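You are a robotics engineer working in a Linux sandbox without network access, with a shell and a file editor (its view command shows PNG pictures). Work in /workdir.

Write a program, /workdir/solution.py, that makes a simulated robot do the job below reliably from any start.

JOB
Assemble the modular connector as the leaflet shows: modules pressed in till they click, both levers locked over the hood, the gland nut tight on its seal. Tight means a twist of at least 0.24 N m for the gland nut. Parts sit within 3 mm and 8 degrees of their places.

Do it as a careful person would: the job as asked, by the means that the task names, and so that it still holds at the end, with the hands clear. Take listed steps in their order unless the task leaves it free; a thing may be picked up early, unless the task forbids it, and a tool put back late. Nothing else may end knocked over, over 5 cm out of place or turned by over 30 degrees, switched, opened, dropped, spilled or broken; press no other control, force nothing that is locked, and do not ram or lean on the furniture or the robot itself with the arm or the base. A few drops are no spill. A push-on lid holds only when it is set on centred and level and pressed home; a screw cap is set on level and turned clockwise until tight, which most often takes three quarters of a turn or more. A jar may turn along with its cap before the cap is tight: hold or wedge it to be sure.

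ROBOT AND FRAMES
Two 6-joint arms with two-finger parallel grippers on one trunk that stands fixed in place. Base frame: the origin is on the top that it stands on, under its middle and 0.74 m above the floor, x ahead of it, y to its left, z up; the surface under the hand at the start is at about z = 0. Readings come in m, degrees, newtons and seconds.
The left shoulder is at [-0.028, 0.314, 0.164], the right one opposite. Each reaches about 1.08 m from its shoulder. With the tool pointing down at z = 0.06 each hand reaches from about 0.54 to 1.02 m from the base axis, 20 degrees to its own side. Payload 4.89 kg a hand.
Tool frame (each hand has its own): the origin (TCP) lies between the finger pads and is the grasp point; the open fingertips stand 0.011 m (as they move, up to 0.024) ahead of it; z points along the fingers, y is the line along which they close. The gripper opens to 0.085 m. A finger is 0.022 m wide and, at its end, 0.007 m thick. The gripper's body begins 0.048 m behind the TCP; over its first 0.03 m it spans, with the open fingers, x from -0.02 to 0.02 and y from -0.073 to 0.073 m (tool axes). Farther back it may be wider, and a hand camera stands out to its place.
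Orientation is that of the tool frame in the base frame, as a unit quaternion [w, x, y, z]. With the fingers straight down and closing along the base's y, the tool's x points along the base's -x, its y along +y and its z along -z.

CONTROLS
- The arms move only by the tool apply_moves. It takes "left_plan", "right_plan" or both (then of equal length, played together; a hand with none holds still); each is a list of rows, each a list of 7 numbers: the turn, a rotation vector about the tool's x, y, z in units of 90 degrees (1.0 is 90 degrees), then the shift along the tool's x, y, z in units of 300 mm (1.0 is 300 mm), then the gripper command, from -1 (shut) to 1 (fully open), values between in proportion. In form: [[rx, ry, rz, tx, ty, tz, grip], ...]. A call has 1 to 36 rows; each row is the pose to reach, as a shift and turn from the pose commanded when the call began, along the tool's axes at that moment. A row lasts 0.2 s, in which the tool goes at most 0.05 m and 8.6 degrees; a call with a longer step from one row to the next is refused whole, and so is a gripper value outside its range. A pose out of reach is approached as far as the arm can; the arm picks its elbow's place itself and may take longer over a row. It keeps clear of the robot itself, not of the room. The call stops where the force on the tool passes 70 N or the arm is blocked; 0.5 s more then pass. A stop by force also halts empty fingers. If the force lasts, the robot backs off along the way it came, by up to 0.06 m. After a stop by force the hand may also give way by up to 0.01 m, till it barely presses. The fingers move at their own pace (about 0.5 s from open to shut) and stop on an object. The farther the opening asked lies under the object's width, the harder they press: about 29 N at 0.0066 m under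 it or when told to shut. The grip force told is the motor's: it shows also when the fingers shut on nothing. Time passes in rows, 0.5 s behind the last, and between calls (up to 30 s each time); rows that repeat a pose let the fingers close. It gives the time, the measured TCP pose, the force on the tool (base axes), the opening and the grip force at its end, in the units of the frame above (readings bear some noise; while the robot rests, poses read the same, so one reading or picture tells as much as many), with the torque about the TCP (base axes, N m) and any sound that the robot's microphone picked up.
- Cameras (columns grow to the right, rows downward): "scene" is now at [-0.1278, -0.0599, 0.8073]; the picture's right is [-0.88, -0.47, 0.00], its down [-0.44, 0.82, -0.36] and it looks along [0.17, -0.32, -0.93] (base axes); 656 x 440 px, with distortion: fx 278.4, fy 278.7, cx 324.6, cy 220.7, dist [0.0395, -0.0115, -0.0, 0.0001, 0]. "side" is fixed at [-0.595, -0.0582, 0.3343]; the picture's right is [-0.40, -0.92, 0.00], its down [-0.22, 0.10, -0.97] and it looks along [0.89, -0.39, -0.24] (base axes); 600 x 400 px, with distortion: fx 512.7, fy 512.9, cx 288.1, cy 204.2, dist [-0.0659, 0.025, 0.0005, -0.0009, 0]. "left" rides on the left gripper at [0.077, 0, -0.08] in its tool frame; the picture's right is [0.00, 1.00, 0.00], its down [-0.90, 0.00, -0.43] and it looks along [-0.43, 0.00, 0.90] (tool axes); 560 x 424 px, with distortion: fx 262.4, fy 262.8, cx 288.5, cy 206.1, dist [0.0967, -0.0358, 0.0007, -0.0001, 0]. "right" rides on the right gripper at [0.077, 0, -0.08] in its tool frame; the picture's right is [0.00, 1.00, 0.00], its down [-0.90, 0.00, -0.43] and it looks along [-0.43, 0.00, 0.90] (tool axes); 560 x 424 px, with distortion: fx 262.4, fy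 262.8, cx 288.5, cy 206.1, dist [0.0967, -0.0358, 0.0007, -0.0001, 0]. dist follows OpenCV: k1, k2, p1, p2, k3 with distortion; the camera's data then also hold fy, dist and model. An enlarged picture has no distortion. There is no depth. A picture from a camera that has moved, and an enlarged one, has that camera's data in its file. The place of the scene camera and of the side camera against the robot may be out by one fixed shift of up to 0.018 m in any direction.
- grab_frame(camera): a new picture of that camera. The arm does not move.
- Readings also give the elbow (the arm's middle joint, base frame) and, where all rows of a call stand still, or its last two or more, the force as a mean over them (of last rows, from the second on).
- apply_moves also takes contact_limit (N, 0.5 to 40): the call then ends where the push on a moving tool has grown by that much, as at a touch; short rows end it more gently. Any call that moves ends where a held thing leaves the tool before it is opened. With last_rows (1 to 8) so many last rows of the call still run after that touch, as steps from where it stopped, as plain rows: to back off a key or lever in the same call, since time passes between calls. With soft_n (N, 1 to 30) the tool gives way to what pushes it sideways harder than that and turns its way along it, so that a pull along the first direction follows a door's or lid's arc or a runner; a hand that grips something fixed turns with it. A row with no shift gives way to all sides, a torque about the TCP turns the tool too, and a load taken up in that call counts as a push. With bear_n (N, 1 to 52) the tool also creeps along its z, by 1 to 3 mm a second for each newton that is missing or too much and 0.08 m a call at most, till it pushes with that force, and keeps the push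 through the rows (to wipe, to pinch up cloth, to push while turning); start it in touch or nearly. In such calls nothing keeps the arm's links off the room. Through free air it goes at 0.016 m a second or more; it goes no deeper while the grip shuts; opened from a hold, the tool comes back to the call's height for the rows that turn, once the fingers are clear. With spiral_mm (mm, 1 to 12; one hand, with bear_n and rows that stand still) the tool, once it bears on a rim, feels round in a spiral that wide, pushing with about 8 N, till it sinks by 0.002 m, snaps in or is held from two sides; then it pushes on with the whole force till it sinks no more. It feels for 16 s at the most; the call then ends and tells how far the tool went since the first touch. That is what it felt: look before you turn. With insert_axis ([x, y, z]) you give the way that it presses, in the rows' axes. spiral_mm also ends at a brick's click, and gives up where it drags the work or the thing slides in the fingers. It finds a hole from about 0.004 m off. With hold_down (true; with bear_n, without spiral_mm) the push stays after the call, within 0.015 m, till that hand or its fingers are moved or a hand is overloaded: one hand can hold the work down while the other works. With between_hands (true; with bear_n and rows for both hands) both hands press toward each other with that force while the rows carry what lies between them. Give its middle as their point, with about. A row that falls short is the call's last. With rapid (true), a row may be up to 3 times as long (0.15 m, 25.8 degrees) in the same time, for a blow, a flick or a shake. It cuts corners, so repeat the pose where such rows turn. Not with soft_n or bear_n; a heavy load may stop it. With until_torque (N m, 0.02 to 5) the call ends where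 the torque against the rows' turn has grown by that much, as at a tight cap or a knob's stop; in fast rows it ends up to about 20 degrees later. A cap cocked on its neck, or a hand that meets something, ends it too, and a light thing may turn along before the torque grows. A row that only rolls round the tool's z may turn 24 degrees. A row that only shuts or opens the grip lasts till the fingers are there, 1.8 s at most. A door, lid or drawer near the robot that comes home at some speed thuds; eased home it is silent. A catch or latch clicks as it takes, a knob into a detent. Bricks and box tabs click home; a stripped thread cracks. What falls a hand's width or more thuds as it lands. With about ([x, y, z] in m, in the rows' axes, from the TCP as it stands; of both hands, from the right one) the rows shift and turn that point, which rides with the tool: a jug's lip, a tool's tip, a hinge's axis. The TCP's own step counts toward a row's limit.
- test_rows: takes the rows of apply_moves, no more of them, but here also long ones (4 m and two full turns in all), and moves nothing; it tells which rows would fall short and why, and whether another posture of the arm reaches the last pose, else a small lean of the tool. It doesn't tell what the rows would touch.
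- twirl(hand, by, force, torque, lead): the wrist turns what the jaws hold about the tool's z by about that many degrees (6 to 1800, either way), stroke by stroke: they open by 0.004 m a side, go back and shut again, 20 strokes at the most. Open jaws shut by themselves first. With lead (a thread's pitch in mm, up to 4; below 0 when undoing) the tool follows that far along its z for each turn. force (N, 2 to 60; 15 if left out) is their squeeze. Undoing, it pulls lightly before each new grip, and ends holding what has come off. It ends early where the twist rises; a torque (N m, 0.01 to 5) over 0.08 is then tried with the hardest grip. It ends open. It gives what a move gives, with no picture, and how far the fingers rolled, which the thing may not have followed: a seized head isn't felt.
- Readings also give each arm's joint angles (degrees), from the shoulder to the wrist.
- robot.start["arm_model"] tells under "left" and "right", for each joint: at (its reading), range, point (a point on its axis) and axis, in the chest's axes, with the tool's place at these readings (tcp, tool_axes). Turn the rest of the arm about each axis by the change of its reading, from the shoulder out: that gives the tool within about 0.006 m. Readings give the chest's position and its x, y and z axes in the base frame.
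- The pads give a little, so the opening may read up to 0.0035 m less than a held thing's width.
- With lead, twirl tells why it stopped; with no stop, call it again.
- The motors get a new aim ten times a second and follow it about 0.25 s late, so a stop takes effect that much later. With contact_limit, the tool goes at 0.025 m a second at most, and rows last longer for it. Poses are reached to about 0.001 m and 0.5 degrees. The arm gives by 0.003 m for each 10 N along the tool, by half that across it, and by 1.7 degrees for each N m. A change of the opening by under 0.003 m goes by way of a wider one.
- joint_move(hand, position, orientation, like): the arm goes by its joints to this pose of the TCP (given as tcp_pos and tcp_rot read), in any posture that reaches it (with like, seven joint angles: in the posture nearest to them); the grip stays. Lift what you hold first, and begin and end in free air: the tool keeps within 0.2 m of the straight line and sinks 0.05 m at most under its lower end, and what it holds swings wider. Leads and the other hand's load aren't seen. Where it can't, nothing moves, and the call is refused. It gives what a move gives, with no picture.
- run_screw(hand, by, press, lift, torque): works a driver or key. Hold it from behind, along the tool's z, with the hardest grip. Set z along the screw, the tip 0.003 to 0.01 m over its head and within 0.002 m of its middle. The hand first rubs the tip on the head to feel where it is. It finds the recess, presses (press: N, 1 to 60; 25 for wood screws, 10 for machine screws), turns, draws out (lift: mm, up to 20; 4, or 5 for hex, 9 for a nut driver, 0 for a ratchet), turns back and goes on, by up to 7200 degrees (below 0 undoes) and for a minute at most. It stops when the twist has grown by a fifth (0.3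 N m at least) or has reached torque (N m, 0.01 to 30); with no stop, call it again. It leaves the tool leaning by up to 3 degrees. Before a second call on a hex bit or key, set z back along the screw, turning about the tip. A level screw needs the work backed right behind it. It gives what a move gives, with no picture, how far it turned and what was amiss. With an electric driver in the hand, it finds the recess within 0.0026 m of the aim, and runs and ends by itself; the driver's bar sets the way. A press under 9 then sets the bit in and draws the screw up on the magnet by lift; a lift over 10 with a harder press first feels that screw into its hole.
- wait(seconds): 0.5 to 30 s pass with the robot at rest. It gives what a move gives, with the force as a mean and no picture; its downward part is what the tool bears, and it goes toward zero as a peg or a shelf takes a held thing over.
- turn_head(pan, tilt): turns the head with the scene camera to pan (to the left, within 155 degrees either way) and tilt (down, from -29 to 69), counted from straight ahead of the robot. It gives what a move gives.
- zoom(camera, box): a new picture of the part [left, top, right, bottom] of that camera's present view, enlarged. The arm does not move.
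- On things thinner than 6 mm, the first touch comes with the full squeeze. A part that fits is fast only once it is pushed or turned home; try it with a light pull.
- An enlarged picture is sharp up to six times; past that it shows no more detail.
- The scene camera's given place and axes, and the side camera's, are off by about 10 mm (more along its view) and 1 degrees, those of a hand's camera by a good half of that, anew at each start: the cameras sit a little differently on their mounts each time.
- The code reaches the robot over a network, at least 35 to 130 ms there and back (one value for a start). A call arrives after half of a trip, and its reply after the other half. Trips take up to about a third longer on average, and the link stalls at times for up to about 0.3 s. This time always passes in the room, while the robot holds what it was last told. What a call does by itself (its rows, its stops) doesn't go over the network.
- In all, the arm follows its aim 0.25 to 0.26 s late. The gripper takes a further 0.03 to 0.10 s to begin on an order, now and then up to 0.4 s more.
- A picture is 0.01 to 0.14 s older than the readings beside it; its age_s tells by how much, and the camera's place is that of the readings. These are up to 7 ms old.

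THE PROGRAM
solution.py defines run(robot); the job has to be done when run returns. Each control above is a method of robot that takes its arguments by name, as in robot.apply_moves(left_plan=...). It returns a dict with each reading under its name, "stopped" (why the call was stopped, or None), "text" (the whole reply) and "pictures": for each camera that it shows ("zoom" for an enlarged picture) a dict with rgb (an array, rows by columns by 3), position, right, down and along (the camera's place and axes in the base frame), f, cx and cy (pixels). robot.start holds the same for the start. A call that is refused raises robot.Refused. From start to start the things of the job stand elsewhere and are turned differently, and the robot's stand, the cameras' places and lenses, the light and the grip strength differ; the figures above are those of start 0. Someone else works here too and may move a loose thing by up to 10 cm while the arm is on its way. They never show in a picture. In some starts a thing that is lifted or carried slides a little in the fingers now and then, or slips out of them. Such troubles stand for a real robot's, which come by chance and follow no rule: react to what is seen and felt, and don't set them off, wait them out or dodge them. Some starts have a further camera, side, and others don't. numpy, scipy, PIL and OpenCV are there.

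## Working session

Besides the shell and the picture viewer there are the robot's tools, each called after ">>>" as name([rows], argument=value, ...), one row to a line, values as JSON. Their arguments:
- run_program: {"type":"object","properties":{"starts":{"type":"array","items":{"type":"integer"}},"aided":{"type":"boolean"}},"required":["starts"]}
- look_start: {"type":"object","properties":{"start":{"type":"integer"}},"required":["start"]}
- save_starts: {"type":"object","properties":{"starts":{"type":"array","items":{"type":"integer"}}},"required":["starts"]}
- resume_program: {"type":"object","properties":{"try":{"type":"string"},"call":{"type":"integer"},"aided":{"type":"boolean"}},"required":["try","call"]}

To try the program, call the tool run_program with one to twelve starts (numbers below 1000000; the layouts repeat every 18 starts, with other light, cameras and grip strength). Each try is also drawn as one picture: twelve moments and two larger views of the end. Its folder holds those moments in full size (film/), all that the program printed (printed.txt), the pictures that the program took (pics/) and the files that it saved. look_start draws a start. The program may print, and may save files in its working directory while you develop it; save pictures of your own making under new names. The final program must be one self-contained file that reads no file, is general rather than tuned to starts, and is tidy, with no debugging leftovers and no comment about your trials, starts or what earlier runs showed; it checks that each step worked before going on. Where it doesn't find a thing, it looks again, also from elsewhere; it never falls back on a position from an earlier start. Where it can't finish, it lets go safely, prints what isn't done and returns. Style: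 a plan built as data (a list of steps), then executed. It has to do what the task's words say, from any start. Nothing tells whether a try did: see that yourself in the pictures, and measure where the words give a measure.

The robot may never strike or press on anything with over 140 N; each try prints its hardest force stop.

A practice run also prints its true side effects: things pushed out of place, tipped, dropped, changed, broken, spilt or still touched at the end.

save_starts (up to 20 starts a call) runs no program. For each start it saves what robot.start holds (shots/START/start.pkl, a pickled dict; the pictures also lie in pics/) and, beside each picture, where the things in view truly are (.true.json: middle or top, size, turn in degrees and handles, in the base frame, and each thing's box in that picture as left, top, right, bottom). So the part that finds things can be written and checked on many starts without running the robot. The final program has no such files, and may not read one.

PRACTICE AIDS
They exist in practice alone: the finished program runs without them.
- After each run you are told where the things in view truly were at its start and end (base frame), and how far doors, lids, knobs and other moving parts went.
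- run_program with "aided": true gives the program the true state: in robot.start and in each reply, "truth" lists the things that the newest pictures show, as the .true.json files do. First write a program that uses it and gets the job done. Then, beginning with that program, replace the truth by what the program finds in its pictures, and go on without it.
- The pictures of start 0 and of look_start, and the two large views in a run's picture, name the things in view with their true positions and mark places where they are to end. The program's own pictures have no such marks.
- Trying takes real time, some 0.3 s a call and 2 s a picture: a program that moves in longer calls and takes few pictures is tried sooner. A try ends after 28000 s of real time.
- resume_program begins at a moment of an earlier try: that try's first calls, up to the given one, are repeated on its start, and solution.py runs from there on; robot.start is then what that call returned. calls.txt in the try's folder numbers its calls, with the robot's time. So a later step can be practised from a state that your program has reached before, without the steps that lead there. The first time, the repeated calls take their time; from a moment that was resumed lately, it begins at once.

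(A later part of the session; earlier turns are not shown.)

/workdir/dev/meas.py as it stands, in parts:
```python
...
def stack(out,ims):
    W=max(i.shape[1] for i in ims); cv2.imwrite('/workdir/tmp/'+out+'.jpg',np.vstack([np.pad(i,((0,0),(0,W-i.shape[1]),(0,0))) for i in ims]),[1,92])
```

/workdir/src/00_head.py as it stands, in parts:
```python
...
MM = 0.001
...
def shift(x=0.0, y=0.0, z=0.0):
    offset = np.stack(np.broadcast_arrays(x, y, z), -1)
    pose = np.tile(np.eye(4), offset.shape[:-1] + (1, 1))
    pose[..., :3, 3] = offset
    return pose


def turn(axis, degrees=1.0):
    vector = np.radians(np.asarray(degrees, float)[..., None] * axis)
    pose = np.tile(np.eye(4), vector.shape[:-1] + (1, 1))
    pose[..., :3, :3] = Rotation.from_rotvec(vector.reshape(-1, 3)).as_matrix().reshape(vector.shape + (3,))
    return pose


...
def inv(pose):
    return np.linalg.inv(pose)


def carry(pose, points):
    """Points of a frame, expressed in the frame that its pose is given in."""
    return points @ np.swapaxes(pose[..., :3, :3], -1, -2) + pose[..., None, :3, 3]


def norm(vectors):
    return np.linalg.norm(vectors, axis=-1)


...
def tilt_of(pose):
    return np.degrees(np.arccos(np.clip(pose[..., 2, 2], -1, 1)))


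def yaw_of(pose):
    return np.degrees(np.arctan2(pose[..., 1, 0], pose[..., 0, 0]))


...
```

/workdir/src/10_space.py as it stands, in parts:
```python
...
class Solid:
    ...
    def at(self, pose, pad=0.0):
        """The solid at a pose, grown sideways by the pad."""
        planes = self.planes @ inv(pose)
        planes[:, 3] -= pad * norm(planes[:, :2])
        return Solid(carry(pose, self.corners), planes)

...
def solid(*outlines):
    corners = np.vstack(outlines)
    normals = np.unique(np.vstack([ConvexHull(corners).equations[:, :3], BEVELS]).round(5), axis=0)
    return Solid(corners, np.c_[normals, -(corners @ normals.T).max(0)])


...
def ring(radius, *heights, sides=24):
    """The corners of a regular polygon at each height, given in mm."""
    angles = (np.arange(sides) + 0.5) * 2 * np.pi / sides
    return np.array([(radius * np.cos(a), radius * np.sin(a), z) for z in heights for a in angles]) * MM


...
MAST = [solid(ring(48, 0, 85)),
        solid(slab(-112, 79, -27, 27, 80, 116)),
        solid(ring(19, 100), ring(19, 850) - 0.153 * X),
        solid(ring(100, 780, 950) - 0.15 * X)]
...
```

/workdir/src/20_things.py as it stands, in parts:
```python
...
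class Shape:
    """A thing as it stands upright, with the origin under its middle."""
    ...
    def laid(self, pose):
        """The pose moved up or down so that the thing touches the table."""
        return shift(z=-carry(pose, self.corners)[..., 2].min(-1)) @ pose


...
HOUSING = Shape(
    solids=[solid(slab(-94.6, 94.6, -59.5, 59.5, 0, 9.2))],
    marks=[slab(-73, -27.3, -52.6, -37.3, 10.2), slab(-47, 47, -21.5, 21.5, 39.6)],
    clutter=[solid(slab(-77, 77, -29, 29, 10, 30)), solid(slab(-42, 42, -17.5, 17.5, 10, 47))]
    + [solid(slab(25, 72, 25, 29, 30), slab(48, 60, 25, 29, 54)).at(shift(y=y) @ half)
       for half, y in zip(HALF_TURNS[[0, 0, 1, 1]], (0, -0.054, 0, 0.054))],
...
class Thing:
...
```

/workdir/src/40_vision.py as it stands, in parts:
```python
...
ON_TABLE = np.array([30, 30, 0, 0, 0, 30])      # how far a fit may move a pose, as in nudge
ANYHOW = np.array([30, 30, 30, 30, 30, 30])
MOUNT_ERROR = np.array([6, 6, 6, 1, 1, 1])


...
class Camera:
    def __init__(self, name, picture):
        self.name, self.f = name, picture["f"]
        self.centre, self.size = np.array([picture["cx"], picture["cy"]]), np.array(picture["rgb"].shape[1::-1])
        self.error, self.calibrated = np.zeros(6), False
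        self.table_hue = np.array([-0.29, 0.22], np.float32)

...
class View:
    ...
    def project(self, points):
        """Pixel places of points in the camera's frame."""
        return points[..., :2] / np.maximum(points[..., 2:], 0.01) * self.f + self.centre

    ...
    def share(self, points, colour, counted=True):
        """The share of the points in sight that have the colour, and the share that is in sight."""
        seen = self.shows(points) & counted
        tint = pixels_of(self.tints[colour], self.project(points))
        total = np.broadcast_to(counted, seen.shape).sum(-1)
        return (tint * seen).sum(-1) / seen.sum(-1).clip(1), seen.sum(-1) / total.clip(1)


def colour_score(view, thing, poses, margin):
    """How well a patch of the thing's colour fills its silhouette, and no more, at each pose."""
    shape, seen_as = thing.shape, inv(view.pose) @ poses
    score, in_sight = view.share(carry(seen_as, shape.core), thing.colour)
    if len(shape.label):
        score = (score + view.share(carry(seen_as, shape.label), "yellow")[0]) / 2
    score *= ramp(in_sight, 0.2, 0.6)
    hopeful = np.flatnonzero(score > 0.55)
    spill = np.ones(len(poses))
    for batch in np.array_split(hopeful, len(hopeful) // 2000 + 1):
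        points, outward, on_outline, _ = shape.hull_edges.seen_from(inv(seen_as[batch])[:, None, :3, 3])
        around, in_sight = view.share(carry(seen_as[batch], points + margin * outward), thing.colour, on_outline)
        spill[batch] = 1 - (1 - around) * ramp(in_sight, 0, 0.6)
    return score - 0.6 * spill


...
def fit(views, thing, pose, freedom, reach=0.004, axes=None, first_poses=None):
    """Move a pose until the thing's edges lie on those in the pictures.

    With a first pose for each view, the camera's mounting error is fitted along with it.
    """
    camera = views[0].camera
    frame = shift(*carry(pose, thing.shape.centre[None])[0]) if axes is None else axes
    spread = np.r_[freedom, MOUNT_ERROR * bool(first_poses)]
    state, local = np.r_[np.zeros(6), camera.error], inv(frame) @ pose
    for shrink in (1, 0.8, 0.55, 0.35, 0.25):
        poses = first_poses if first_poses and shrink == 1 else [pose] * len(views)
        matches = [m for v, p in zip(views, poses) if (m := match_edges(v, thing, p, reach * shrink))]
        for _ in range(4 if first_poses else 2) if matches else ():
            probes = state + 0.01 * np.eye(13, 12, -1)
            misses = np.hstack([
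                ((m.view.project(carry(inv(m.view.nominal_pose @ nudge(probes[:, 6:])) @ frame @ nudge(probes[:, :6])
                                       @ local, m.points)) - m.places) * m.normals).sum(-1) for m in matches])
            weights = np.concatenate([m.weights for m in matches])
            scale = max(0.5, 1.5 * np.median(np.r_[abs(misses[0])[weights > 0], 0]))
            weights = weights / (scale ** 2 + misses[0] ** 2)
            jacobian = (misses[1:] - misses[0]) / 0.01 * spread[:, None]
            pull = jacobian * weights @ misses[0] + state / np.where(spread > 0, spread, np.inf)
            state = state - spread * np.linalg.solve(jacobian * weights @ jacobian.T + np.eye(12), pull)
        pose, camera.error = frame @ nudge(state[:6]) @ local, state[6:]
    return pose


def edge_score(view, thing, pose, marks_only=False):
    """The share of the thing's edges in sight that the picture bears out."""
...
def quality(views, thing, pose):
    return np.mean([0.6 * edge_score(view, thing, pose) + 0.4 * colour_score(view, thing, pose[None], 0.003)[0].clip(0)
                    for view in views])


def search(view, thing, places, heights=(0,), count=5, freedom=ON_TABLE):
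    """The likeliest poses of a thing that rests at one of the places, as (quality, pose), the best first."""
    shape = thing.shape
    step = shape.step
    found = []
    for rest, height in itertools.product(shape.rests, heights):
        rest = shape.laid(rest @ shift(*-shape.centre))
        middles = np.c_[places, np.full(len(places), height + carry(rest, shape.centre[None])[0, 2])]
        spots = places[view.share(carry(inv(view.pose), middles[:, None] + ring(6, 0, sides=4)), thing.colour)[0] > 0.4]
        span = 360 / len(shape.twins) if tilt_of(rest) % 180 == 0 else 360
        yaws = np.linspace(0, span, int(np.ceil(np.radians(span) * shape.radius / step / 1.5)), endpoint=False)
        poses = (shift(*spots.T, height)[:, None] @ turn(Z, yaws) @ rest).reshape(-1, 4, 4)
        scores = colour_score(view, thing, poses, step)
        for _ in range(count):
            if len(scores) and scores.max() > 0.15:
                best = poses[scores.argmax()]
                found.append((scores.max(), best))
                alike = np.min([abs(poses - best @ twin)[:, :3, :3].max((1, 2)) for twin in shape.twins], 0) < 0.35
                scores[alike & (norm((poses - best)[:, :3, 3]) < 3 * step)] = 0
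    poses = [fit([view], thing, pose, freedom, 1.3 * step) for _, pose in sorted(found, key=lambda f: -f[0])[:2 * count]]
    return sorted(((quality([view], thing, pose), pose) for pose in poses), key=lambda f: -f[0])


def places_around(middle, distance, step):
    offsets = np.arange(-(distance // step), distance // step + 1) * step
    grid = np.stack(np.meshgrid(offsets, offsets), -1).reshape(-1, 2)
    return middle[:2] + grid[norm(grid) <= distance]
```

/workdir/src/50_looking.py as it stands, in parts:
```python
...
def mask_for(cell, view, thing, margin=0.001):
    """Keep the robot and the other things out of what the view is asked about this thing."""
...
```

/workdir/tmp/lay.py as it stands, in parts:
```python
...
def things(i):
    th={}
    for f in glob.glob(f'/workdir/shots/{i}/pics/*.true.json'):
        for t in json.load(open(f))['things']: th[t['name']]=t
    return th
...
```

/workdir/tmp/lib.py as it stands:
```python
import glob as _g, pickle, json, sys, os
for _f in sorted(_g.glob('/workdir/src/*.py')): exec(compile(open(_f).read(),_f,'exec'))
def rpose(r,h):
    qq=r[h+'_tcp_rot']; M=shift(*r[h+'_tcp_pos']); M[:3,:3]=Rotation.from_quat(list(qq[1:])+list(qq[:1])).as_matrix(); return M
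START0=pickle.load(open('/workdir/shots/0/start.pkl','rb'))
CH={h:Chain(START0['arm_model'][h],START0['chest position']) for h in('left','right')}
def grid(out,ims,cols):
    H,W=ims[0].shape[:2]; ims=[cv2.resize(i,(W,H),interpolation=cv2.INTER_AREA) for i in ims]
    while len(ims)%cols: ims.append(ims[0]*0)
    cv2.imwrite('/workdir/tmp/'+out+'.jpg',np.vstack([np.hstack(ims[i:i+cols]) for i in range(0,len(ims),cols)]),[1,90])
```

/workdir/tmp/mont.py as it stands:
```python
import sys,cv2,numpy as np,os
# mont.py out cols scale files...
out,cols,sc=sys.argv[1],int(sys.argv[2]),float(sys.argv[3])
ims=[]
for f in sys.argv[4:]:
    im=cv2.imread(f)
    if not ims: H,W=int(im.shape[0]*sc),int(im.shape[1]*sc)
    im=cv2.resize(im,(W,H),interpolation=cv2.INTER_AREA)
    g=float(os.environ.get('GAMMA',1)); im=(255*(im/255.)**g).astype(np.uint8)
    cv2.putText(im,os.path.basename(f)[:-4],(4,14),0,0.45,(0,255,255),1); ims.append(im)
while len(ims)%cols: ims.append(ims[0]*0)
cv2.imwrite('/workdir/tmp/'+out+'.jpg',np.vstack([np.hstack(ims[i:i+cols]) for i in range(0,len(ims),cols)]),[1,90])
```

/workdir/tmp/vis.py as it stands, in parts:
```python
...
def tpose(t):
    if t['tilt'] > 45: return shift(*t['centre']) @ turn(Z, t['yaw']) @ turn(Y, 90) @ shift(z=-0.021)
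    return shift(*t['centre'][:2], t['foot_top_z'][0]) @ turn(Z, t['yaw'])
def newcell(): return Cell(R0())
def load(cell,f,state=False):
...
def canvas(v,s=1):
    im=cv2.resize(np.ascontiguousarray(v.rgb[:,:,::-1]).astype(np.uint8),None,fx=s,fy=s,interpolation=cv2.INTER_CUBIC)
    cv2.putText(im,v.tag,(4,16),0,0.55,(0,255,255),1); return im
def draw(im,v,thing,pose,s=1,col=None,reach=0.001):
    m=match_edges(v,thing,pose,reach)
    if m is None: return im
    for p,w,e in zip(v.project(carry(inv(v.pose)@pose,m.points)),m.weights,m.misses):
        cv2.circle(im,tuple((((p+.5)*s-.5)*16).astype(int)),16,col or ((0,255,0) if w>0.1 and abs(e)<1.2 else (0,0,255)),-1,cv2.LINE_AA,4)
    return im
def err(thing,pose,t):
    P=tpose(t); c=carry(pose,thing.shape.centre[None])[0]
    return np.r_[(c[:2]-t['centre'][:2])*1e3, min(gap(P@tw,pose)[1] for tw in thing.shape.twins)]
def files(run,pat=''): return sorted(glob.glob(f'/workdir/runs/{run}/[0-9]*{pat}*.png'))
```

View /workdir/tmp/a.jpg

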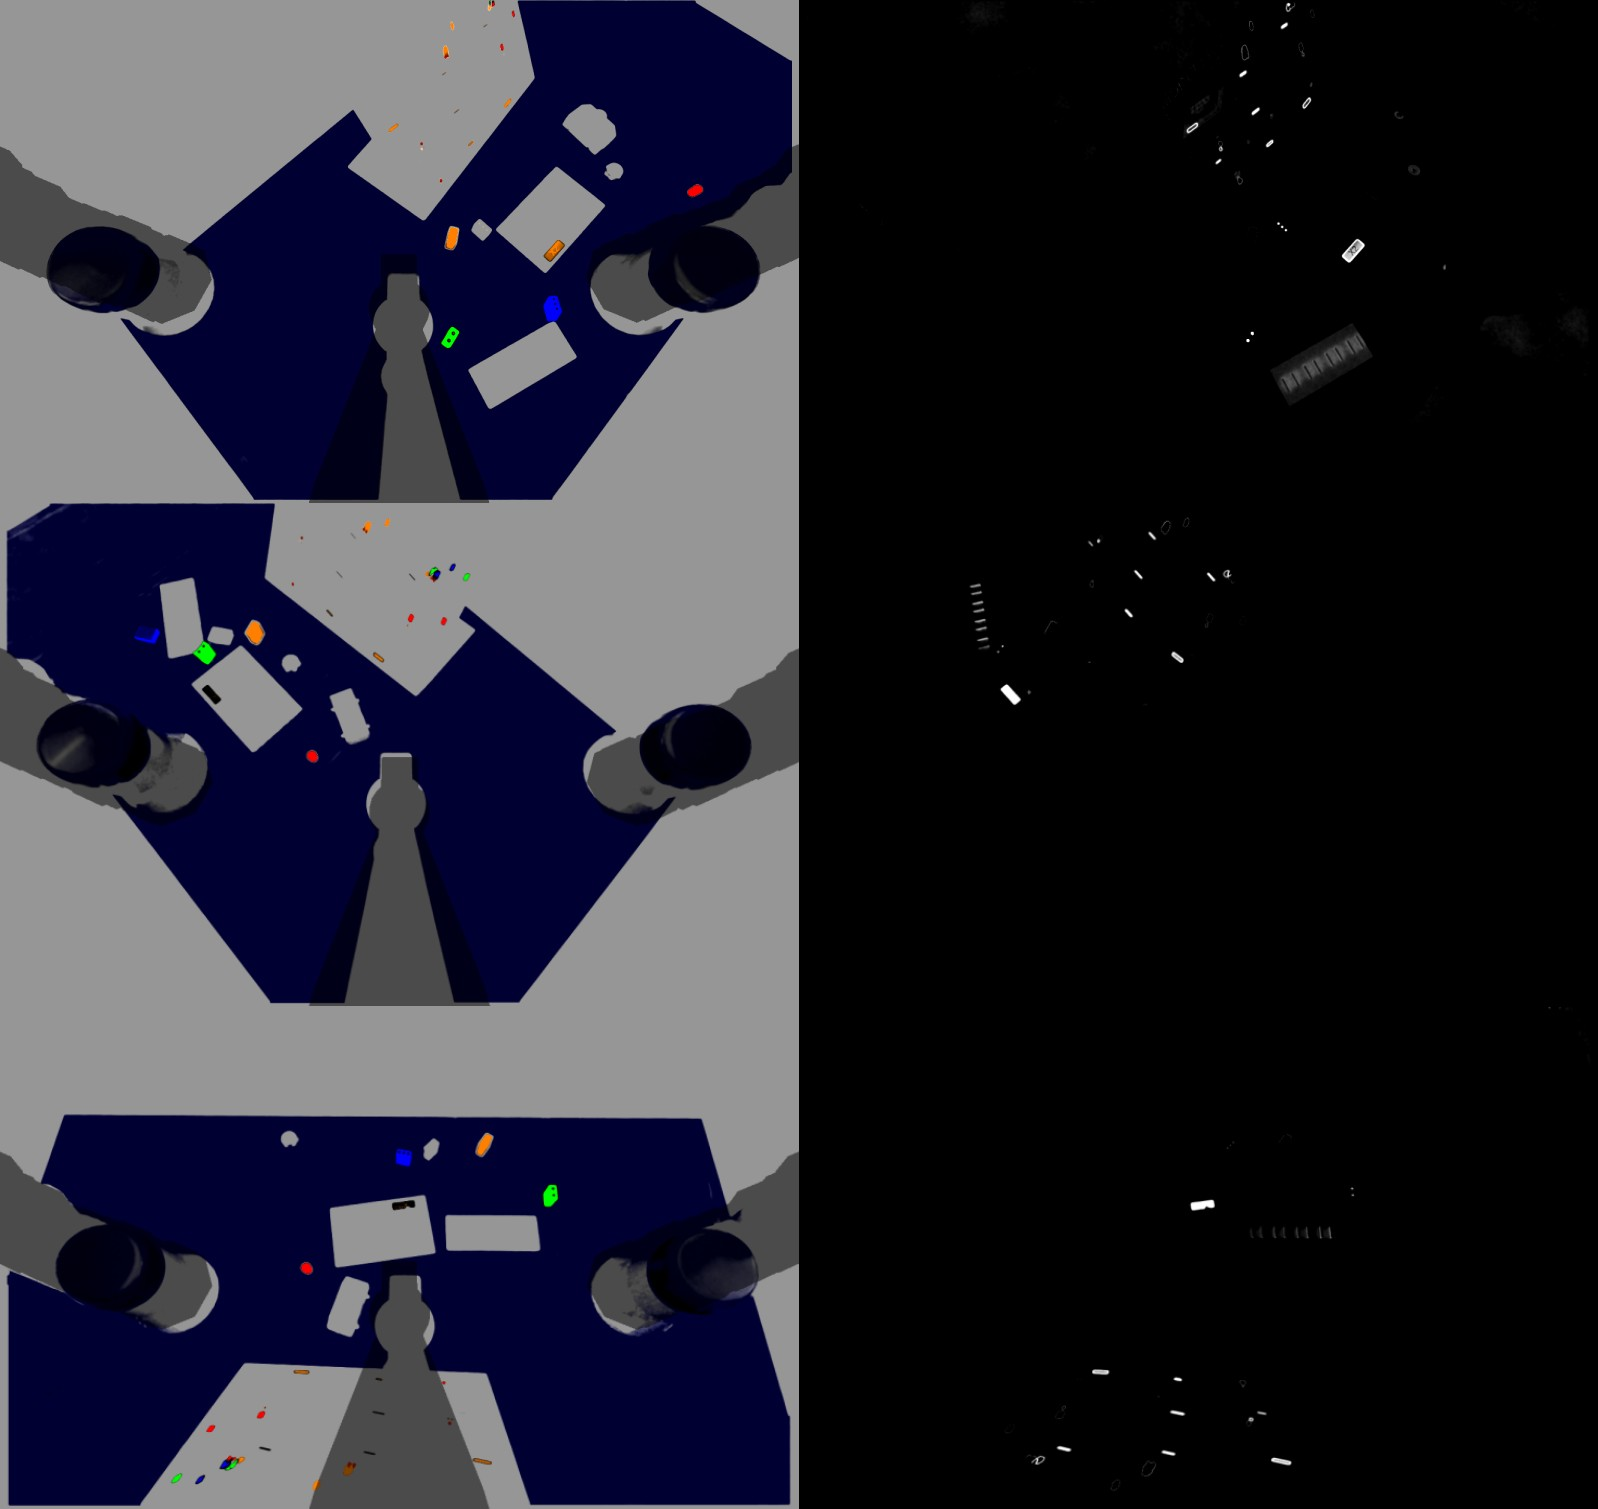

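```bash
cd /workdir/tmp && cat > v2.py <<'E'
from vis import *
for r in sorted(glob.glob('/workdir/runs/015*')):
    r=r.split('/')[-1]; c=newcell(); h=c.housing
    vs=[load(c,f) for f in files(r,'housing')]; P=tpose(vs[0].truth['housing'])
    for arm in c.arms:
        t0=time.time(); W=[mask_for(c,v,h,0.008) for v in vs if v.camera is arm.camera]
        res=[search(v,h,places_around(P[:3,3]+0.015,0.05,h.shape.step),count=2,freedom=np.array([30,30,30,2,2,30])) for v in W]
        firsts=[x[0][1] for x in res]
        pose=fit(W,h,HOUSING.laid(shift(*firsts[0][:3,3])@turn(Z,yaw_of(firsts[0]))),ON_TABLE,0.003,first_poses=firsts)
        print(r,arm.name,np.array([x[0][0] for x in res]),arm.camera.error,pose[:3,3]*1e3,round(yaw_of(pose),2),err(h,pose,vs[0].truth['housing']),np.array([quality([v],h,pose) for v in W]),round(time.time()-t0,1))
    if r=='015_start1': grid('a',[draw(canvas(v,1.5),v,h,pose,1.5) for v in W],2)
E
python3 v2.py
```

```text
015_start0 left [0.83 0.94 0.82 0.9 ] [ 1.03  2.4   2.89 -0.02 -0.04  0.95] [ 205.5  -290.07    0.  ] -46.17 [ 0.5  -0.07  1.17] [0.82 0.94 0.9  0.91] 0.2
015_start0 right [0.88 0.79 0.76 0.77] [-4.92 -0.11  1.51 -0.12  0.97 -0.73] [ 205.2  -289.77    0.  ] -44.2 [0.2  0.23 0.8 ] [0.87 0.81 0.76 0.74] 0.2
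015_start1 left [0.97 0.96 0.88 0.53] [-1.61  1.48  0.62 -0.02  0.71 -1.23] [205.12 290.24  -0.  ] -133.67 [0.12 0.24 1.33] [0.95 0.94 0.83 0.53] 0.3
015_start1 right [0.87 0.95 0.96 0.9 ] [-0.04  3.22  1.19  0.16 -0.31 -0.  ] [205.17 290.09   0.  ] -134.82 [0.17 0.09 0.18] [0.89 0.96 0.97 0.91] 0.3
015_start4 left [0.88 0.89 0.95 0.74] [-5.73  4.48 -5.26  0.15  0.12 -0.12] [135.54 238.14   0.  ] -133.63 [0.54 0.14 0.37] [0.93 0.97 0.88 0.93] 0.2
015_start4 right [0.91 0.91 0.9  0.91] [ 1.86 -4.24 -7.11  0.03 -0.29 -0.16] [135.33 237.94   0.  ] -133.74 [ 0.33 -0.06  0.26] [0.89 0.91 0.94 0.89] 0.3Traceback (most recent call last):
  File "/workdir/tmp/v2.py", line 8, in <module>
    firsts=[x[0][1] for x in res]
            ~^^^
IndexError: list index out of range
```

View /workdir/tmp/a.jpg

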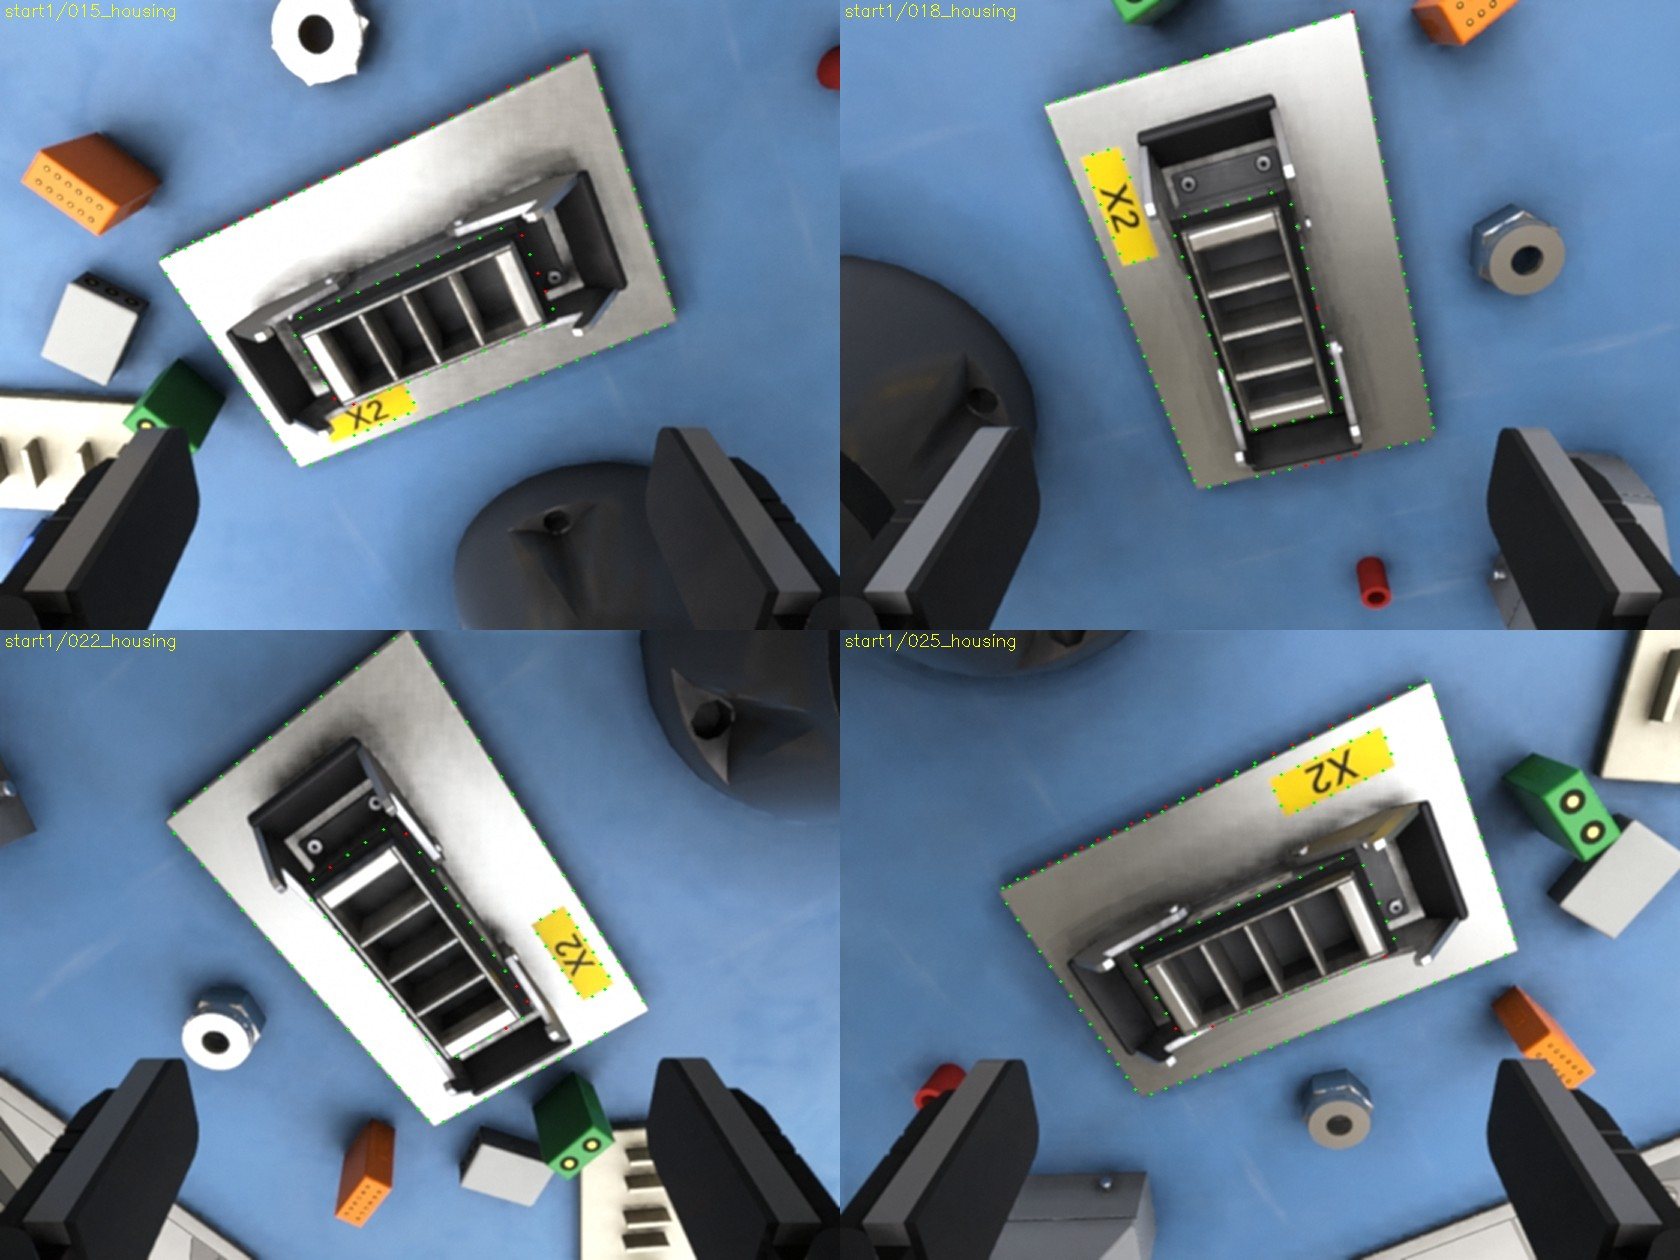

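```bash
cd /workdir && python3 tmp/mont.py a 8 0.42 runs/015_start{5,0,9,8}/0*housing.png
```

```text
(no output)
```

View /workdir/tmp/a.jpg

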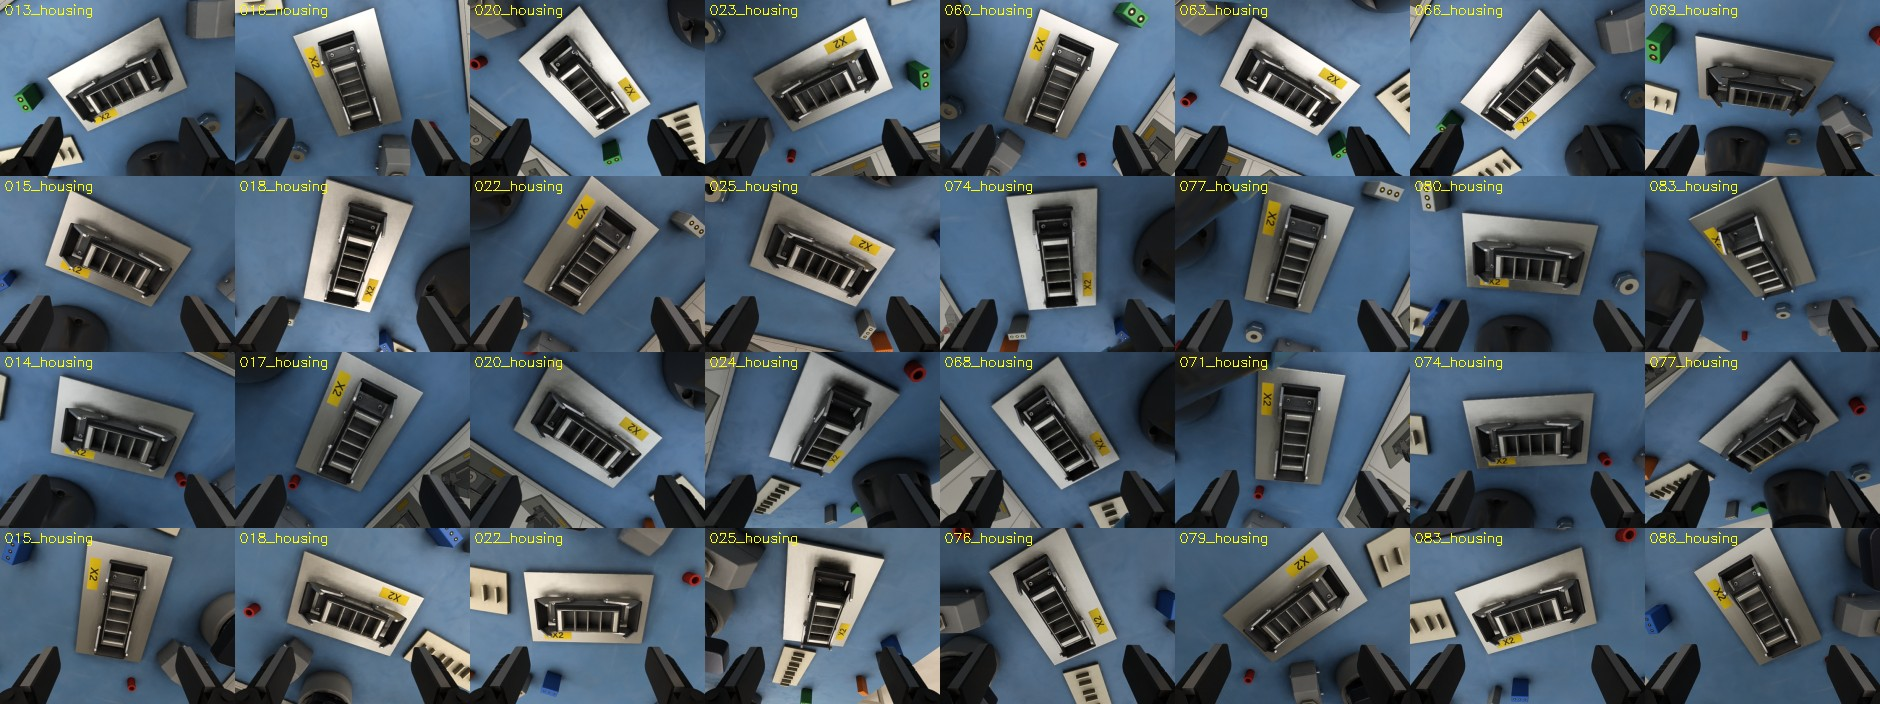

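```bash
cd /workdir && python3 - <<'E'
p='src/40_vision.py'; s=open(p).read()
s=s[:s.index("def search(")]+'''def places_around(middle, distance, step):
    offsets = np.arange(-(distance // step), distance // step + 1) * step
    grid = np.stack(np.meshgrid(offsets, offsets), -1).reshape(-1, 2)
    return middle[:2] + grid[norm(grid) <= distance]


def poses_near(thing, distance):
    """The thing's pose, shifted about on the table."""
    return shift(*places_around(0 * X, distance, thing.shape.step).T) @ thing.pose


def resting_poses(view, thing, middle, distance, heights=(0,)):
    """All the ways in which a thing can rest around a place, where the view shows its colour."""
    shape, poses = thing.shape, []
    places = places_around(middle, distance, shape.step)
    for rest, height in itertools.product(shape.rests, heights):
        rest = shift(z=height) @ shape.laid(rest @ shift(*-shape.centre))
        probes = np.c_[places, np.zeros(len(places))][:, None] + carry(rest, shape.core).mean(0) + ring(7, 0, sides=4)
        spots = places[view.share(carry(inv(view.pose), probes), thing.colour)[0] > 0.4]
        span = 360 / (tilt_of(shape.twins) < 1).sum() if abs(rest[2, 2]) > 0.99 else 360
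        yaws = np.linspace(0, span, int(np.ceil(np.radians(span) * shape.radius / shape.step / 1.5)), endpoint=False)
        poses.append((shift(*spots.T)[:, None] @ turn(Z, yaws) @ rest).reshape(-1, 4, 4))
    return np.concatenate(poses)


def likeliest(views, thing, poses, freedom=ON_TABLE, count=8):
    """Fit the most promising of many rough poses. Returns the best fit's quality and pose."""
    shape, fits = thing.shape, [(0.0, None)]
    scores = np.mean([colour_score(view, thing, poses, shape.step) for view in views], 0)
    poses = poses[np.argsort(-scores)[:(scores > 0.15).sum()]]
    while len(poses) and len(fits) <= count:
        pose = fit(views, thing, poses[0], freedom, 1.3 * shape.step)
        fits.append((quality(views, thing, pose), pose))
        alike = np.min([abs(poses - poses[0] @ twin)[:, :3, :3].max((1, 2)) for twin in shape.twins], 0) < 0.35
        poses = poses[~alike | (norm((poses - poses[0])[:, :3, 3]) > 2.5 * shape.step)]
    return max(fits, key=lambda found: found[0])
'''
s=s.replace('''        score = (score + view.share(carry(seen_as, shape.label), "yellow")[0]) / 2
''','''        score *= 0.7 + 0.3 * view.share(carry(seen_as, shape.label), "yellow")[0]
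''')
s=s.replace("MOUNT_ERROR = np.array([6, 6, 6, 1, 1, 1])\n","")
s=s.replace("MOUNT_ERROR * bool","camera.spread * bool")
s=s.replace('''        self.error, self.calibrated = np.zeros(6), False
''','''        self.error, self.calibrated = np.zeros(6), False     # the nudge by which it sits off its nominal pose
        self.spread = np.repeat([12, 1] if name == "scene" else [6, 1], 3)
''')
open(p,'w').write(s)
E
cd tmp && cat >> vis.py <<'E'
def calibrated(r):
    c=newcell(); h=c.housing
    vs=[load(c,f) for f in files(r,'housing')]; h.pose=tpose(vs[0].truth['housing'])
    for arm in c.arms:
        W=[mask_for(c,v,h,0.008) for v in vs if v.camera is arm.camera]
        firsts=[likeliest([v],h,poses_near(h,0.03),np.array([30,30,30,2,2,30]),2)[1] for v in W]
        h.pose=fit(W,h,h.pose,np.array([30,30,0,0,0,0.01]),0.003,first_poses=firsts)
    c.hv=vs
    return c
E
cat > v3.py <<'E'
from vis import *
ims=[]
for r in sorted(glob.glob('/workdir/runs/015*')):
    r=r.split('/')[-1]; c=calibrated(r); h=c.housing; v=load(c,files(r,'scene')[0])
    bases=[shift(*a.chain.base[:2]) for a in c.arms]
    feet=Thing('feet',Shape([solid(ring(47,0,8))]+[solid(ring(75,0,6,sides=36)).at(b) for b in bases],clutter=[solid(ring(38,8,85))]+MAST[1:2]+[solid(ring(19,100),ring(19,700)-0.122*X)]+[solid(ring(60,6,200)).at(b) for b in bases]),'grey',pose=shift())
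    t0=time.time()
    first=max((fit([v],feet,p,np.array([30,30,20,1,0,1]),0.02) for p in shift(*places_around(0*X,0.03,0.02).T)),key=lambda p:edge_score(v,feet,p))
    fit([v],feet,shift(),np.zeros(6),0.004,first_poses=[first])
    q,p=likeliest([v],h,poses_near(h,0.04))
    print(r,c.camera.error,round(edge_score(v,feet,shift()),2),round(q,2),(p-h.pose)[:3,3]*1e3,round(yaw_of(p)-yaw_of(h.pose),2),round(time.time()-t0,1))
    im=draw(canvas(v,1.5),v,feet,shift(),1.5); u=(v.project(inv(v.pose)[:3,3])*1.5).astype(int); ims.append(im[u[1]-160:u[1]+130,u[0]-750:u[0]+750])
grid('a',ims[:3],1)
E
python3 v3.py
```

```text
015_start0 [  0.23 -11.74   2.61   0.79  -0.38  -0.04] 0.78 0.94 [ 0.84 -1.81  0.  ] 0.01 0.2
015_start1 [ 3.76  7.55  4.78 -0.88  0.18 -0.17] 0.66 0.84 [2.94 2.22 0.  ] 0.09 0.2
015_start4 [  4.3   -7.85 -14.54   0.11  -1.33  -0.81] 0.7 0.86 [2.79 1.28 0.  ] 0.5 0.2
015_start5 [ 6.53 -1.77 -3.16 -0.47 -0.67  0.3 ] 0.71 0.87 [ 3.86  1.21 -0.  ] 0.58 0.2
015_start8 [ 0.06 -8.91 -4.27  0.42 -0.63 -0.23] 0.81 0.85 [ 1.01 -0.92  0.  ] -0.24 0.2
015_start9 [ 1.   -7.1  -0.09  0.35 -1.02  1.17] 0.81 0.9 [ 3.15 -3.25  0.  ] 0.16 0.2
```

View /workdir/tmp/a.jpg

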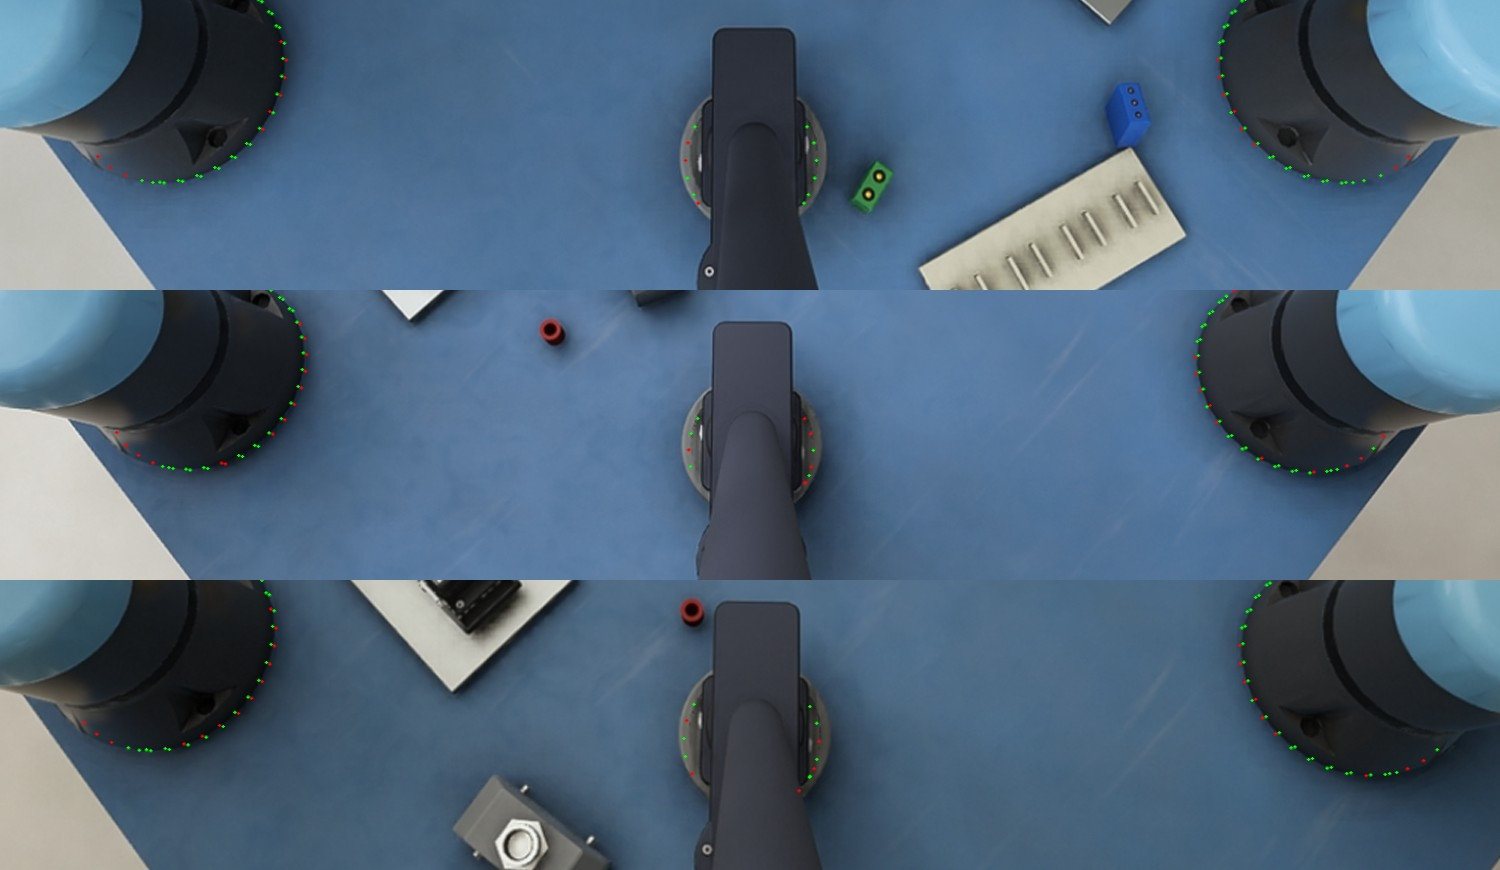

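```bash
cd /workdir/tmp && cat > v3.py <<'E'
from vis import *
D=[]
for r in sorted(glob.glob('/workdir/runs/015*')):
    r=r.split('/')[-1]; c=calibrated(r); D.append((c,load(c,files(r,'scene')[0])))
def go(rb,hb,rm):
  out=[]
  for c,v in D:
    h=c.housing; c.camera.error=np.zeros(6)
    bases=[shift(*a.chain.base[:2]) for a in c.arms]
    feet=Thing('feet',Shape([solid(ring(rm,0,78))]+[solid(ring(rb,0,hb,sides=36)).at(b) for b in bases],clutter=MAST[1:2]+[solid(ring(19,100),ring(19,700)-0.122*X)]+[solid(ring(66,20,200)).at(b) for b in bases]),'grey',pose=shift())
    first=max((fit([v],feet,p,np.array([30,30,20,1,0,1]),0.02) for p in shift(*places_around(0*X,0.03,0.02).T)),key=lambda p:edge_score(v,feet,p))
    fit([v],feet,shift(),np.zeros(6),0.004,first_poses=[first])
    q,p=likeliest([v],h,poses_near(h,0.04))
    out.append(np.r_[edge_score(v,feet,shift()),(p-h.pose)[:2,3]*1e3*np.sign(h.pose[:2,3]),yaw_of(p)-yaw_of(h.pose)])
  print(rb,hb,rm,np.mean(out,0),np.std(out,0))
for a in [(75,6,47),(75,6,48),(75,6,49),(74,6,48),(76,6,48),(77,6,48),(75.5,1,48),(76.5,1,48)]: go(*a)
print(D[0][0].arms[0].chain.base)
go(75.5,1,48)
ims=[]
for c,v in D[:4]:
    L=c.things['leaflet']; P=tpose(c.hv[-1].truth['leaflet']); im=draw(canvas(v,1.5),v,L,P,1.5)
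    for y in (0,40,60,80,96):
      for x in (-210,210):
        u=v.project(carry(inv(v.pose)@P,np.array([[x,y,3]])*MM))[0]; cv2.circle(im,tuple((u*1.5).astype(int)),2,(255,0,255),-1)
    u=(v.project((inv(v.pose)@P)[:3,3])*1.5).astype(int); ims.append(im[:600,u[0]-400:u[0]+400])
grid('a',ims,2)
E
python3 v3.py
```

```text
75 6 47 [0.75 2.56 1.89 0.12] [0.05 0.73 1.03 0.24]
75 6 48 [0.73 1.98 1.28 0.11] [0.03 0.84 0.79 0.22]
75 6 49 [0.75 1.91 1.3  0.12] [0.03 0.89 0.94 0.22]
74 6 48 [0.66 3.78 2.64 0.08] [0.05 0.88 1.35 0.23]
76 6 48 [0.75 0.99 0.33 0.09] [0.06 0.89 0.79 0.23]
77 6 48 [ 0.66  0.79 -0.67  0.11] [0.04 1.35 1.1  0.22]
75.5 1 48 [ 0.9   0.64 -0.    0.05] [0.04 0.88 1.   0.22]
76.5 1 48 [ 0.82 -0.55 -0.86  0.08] [0.04 0.93 0.45 0.21]
[0.06 0.42 0.16]
75.5 1 48 [ 0.9   0.64 -0.    0.05] [0.04 0.88 1.   0.22]
```

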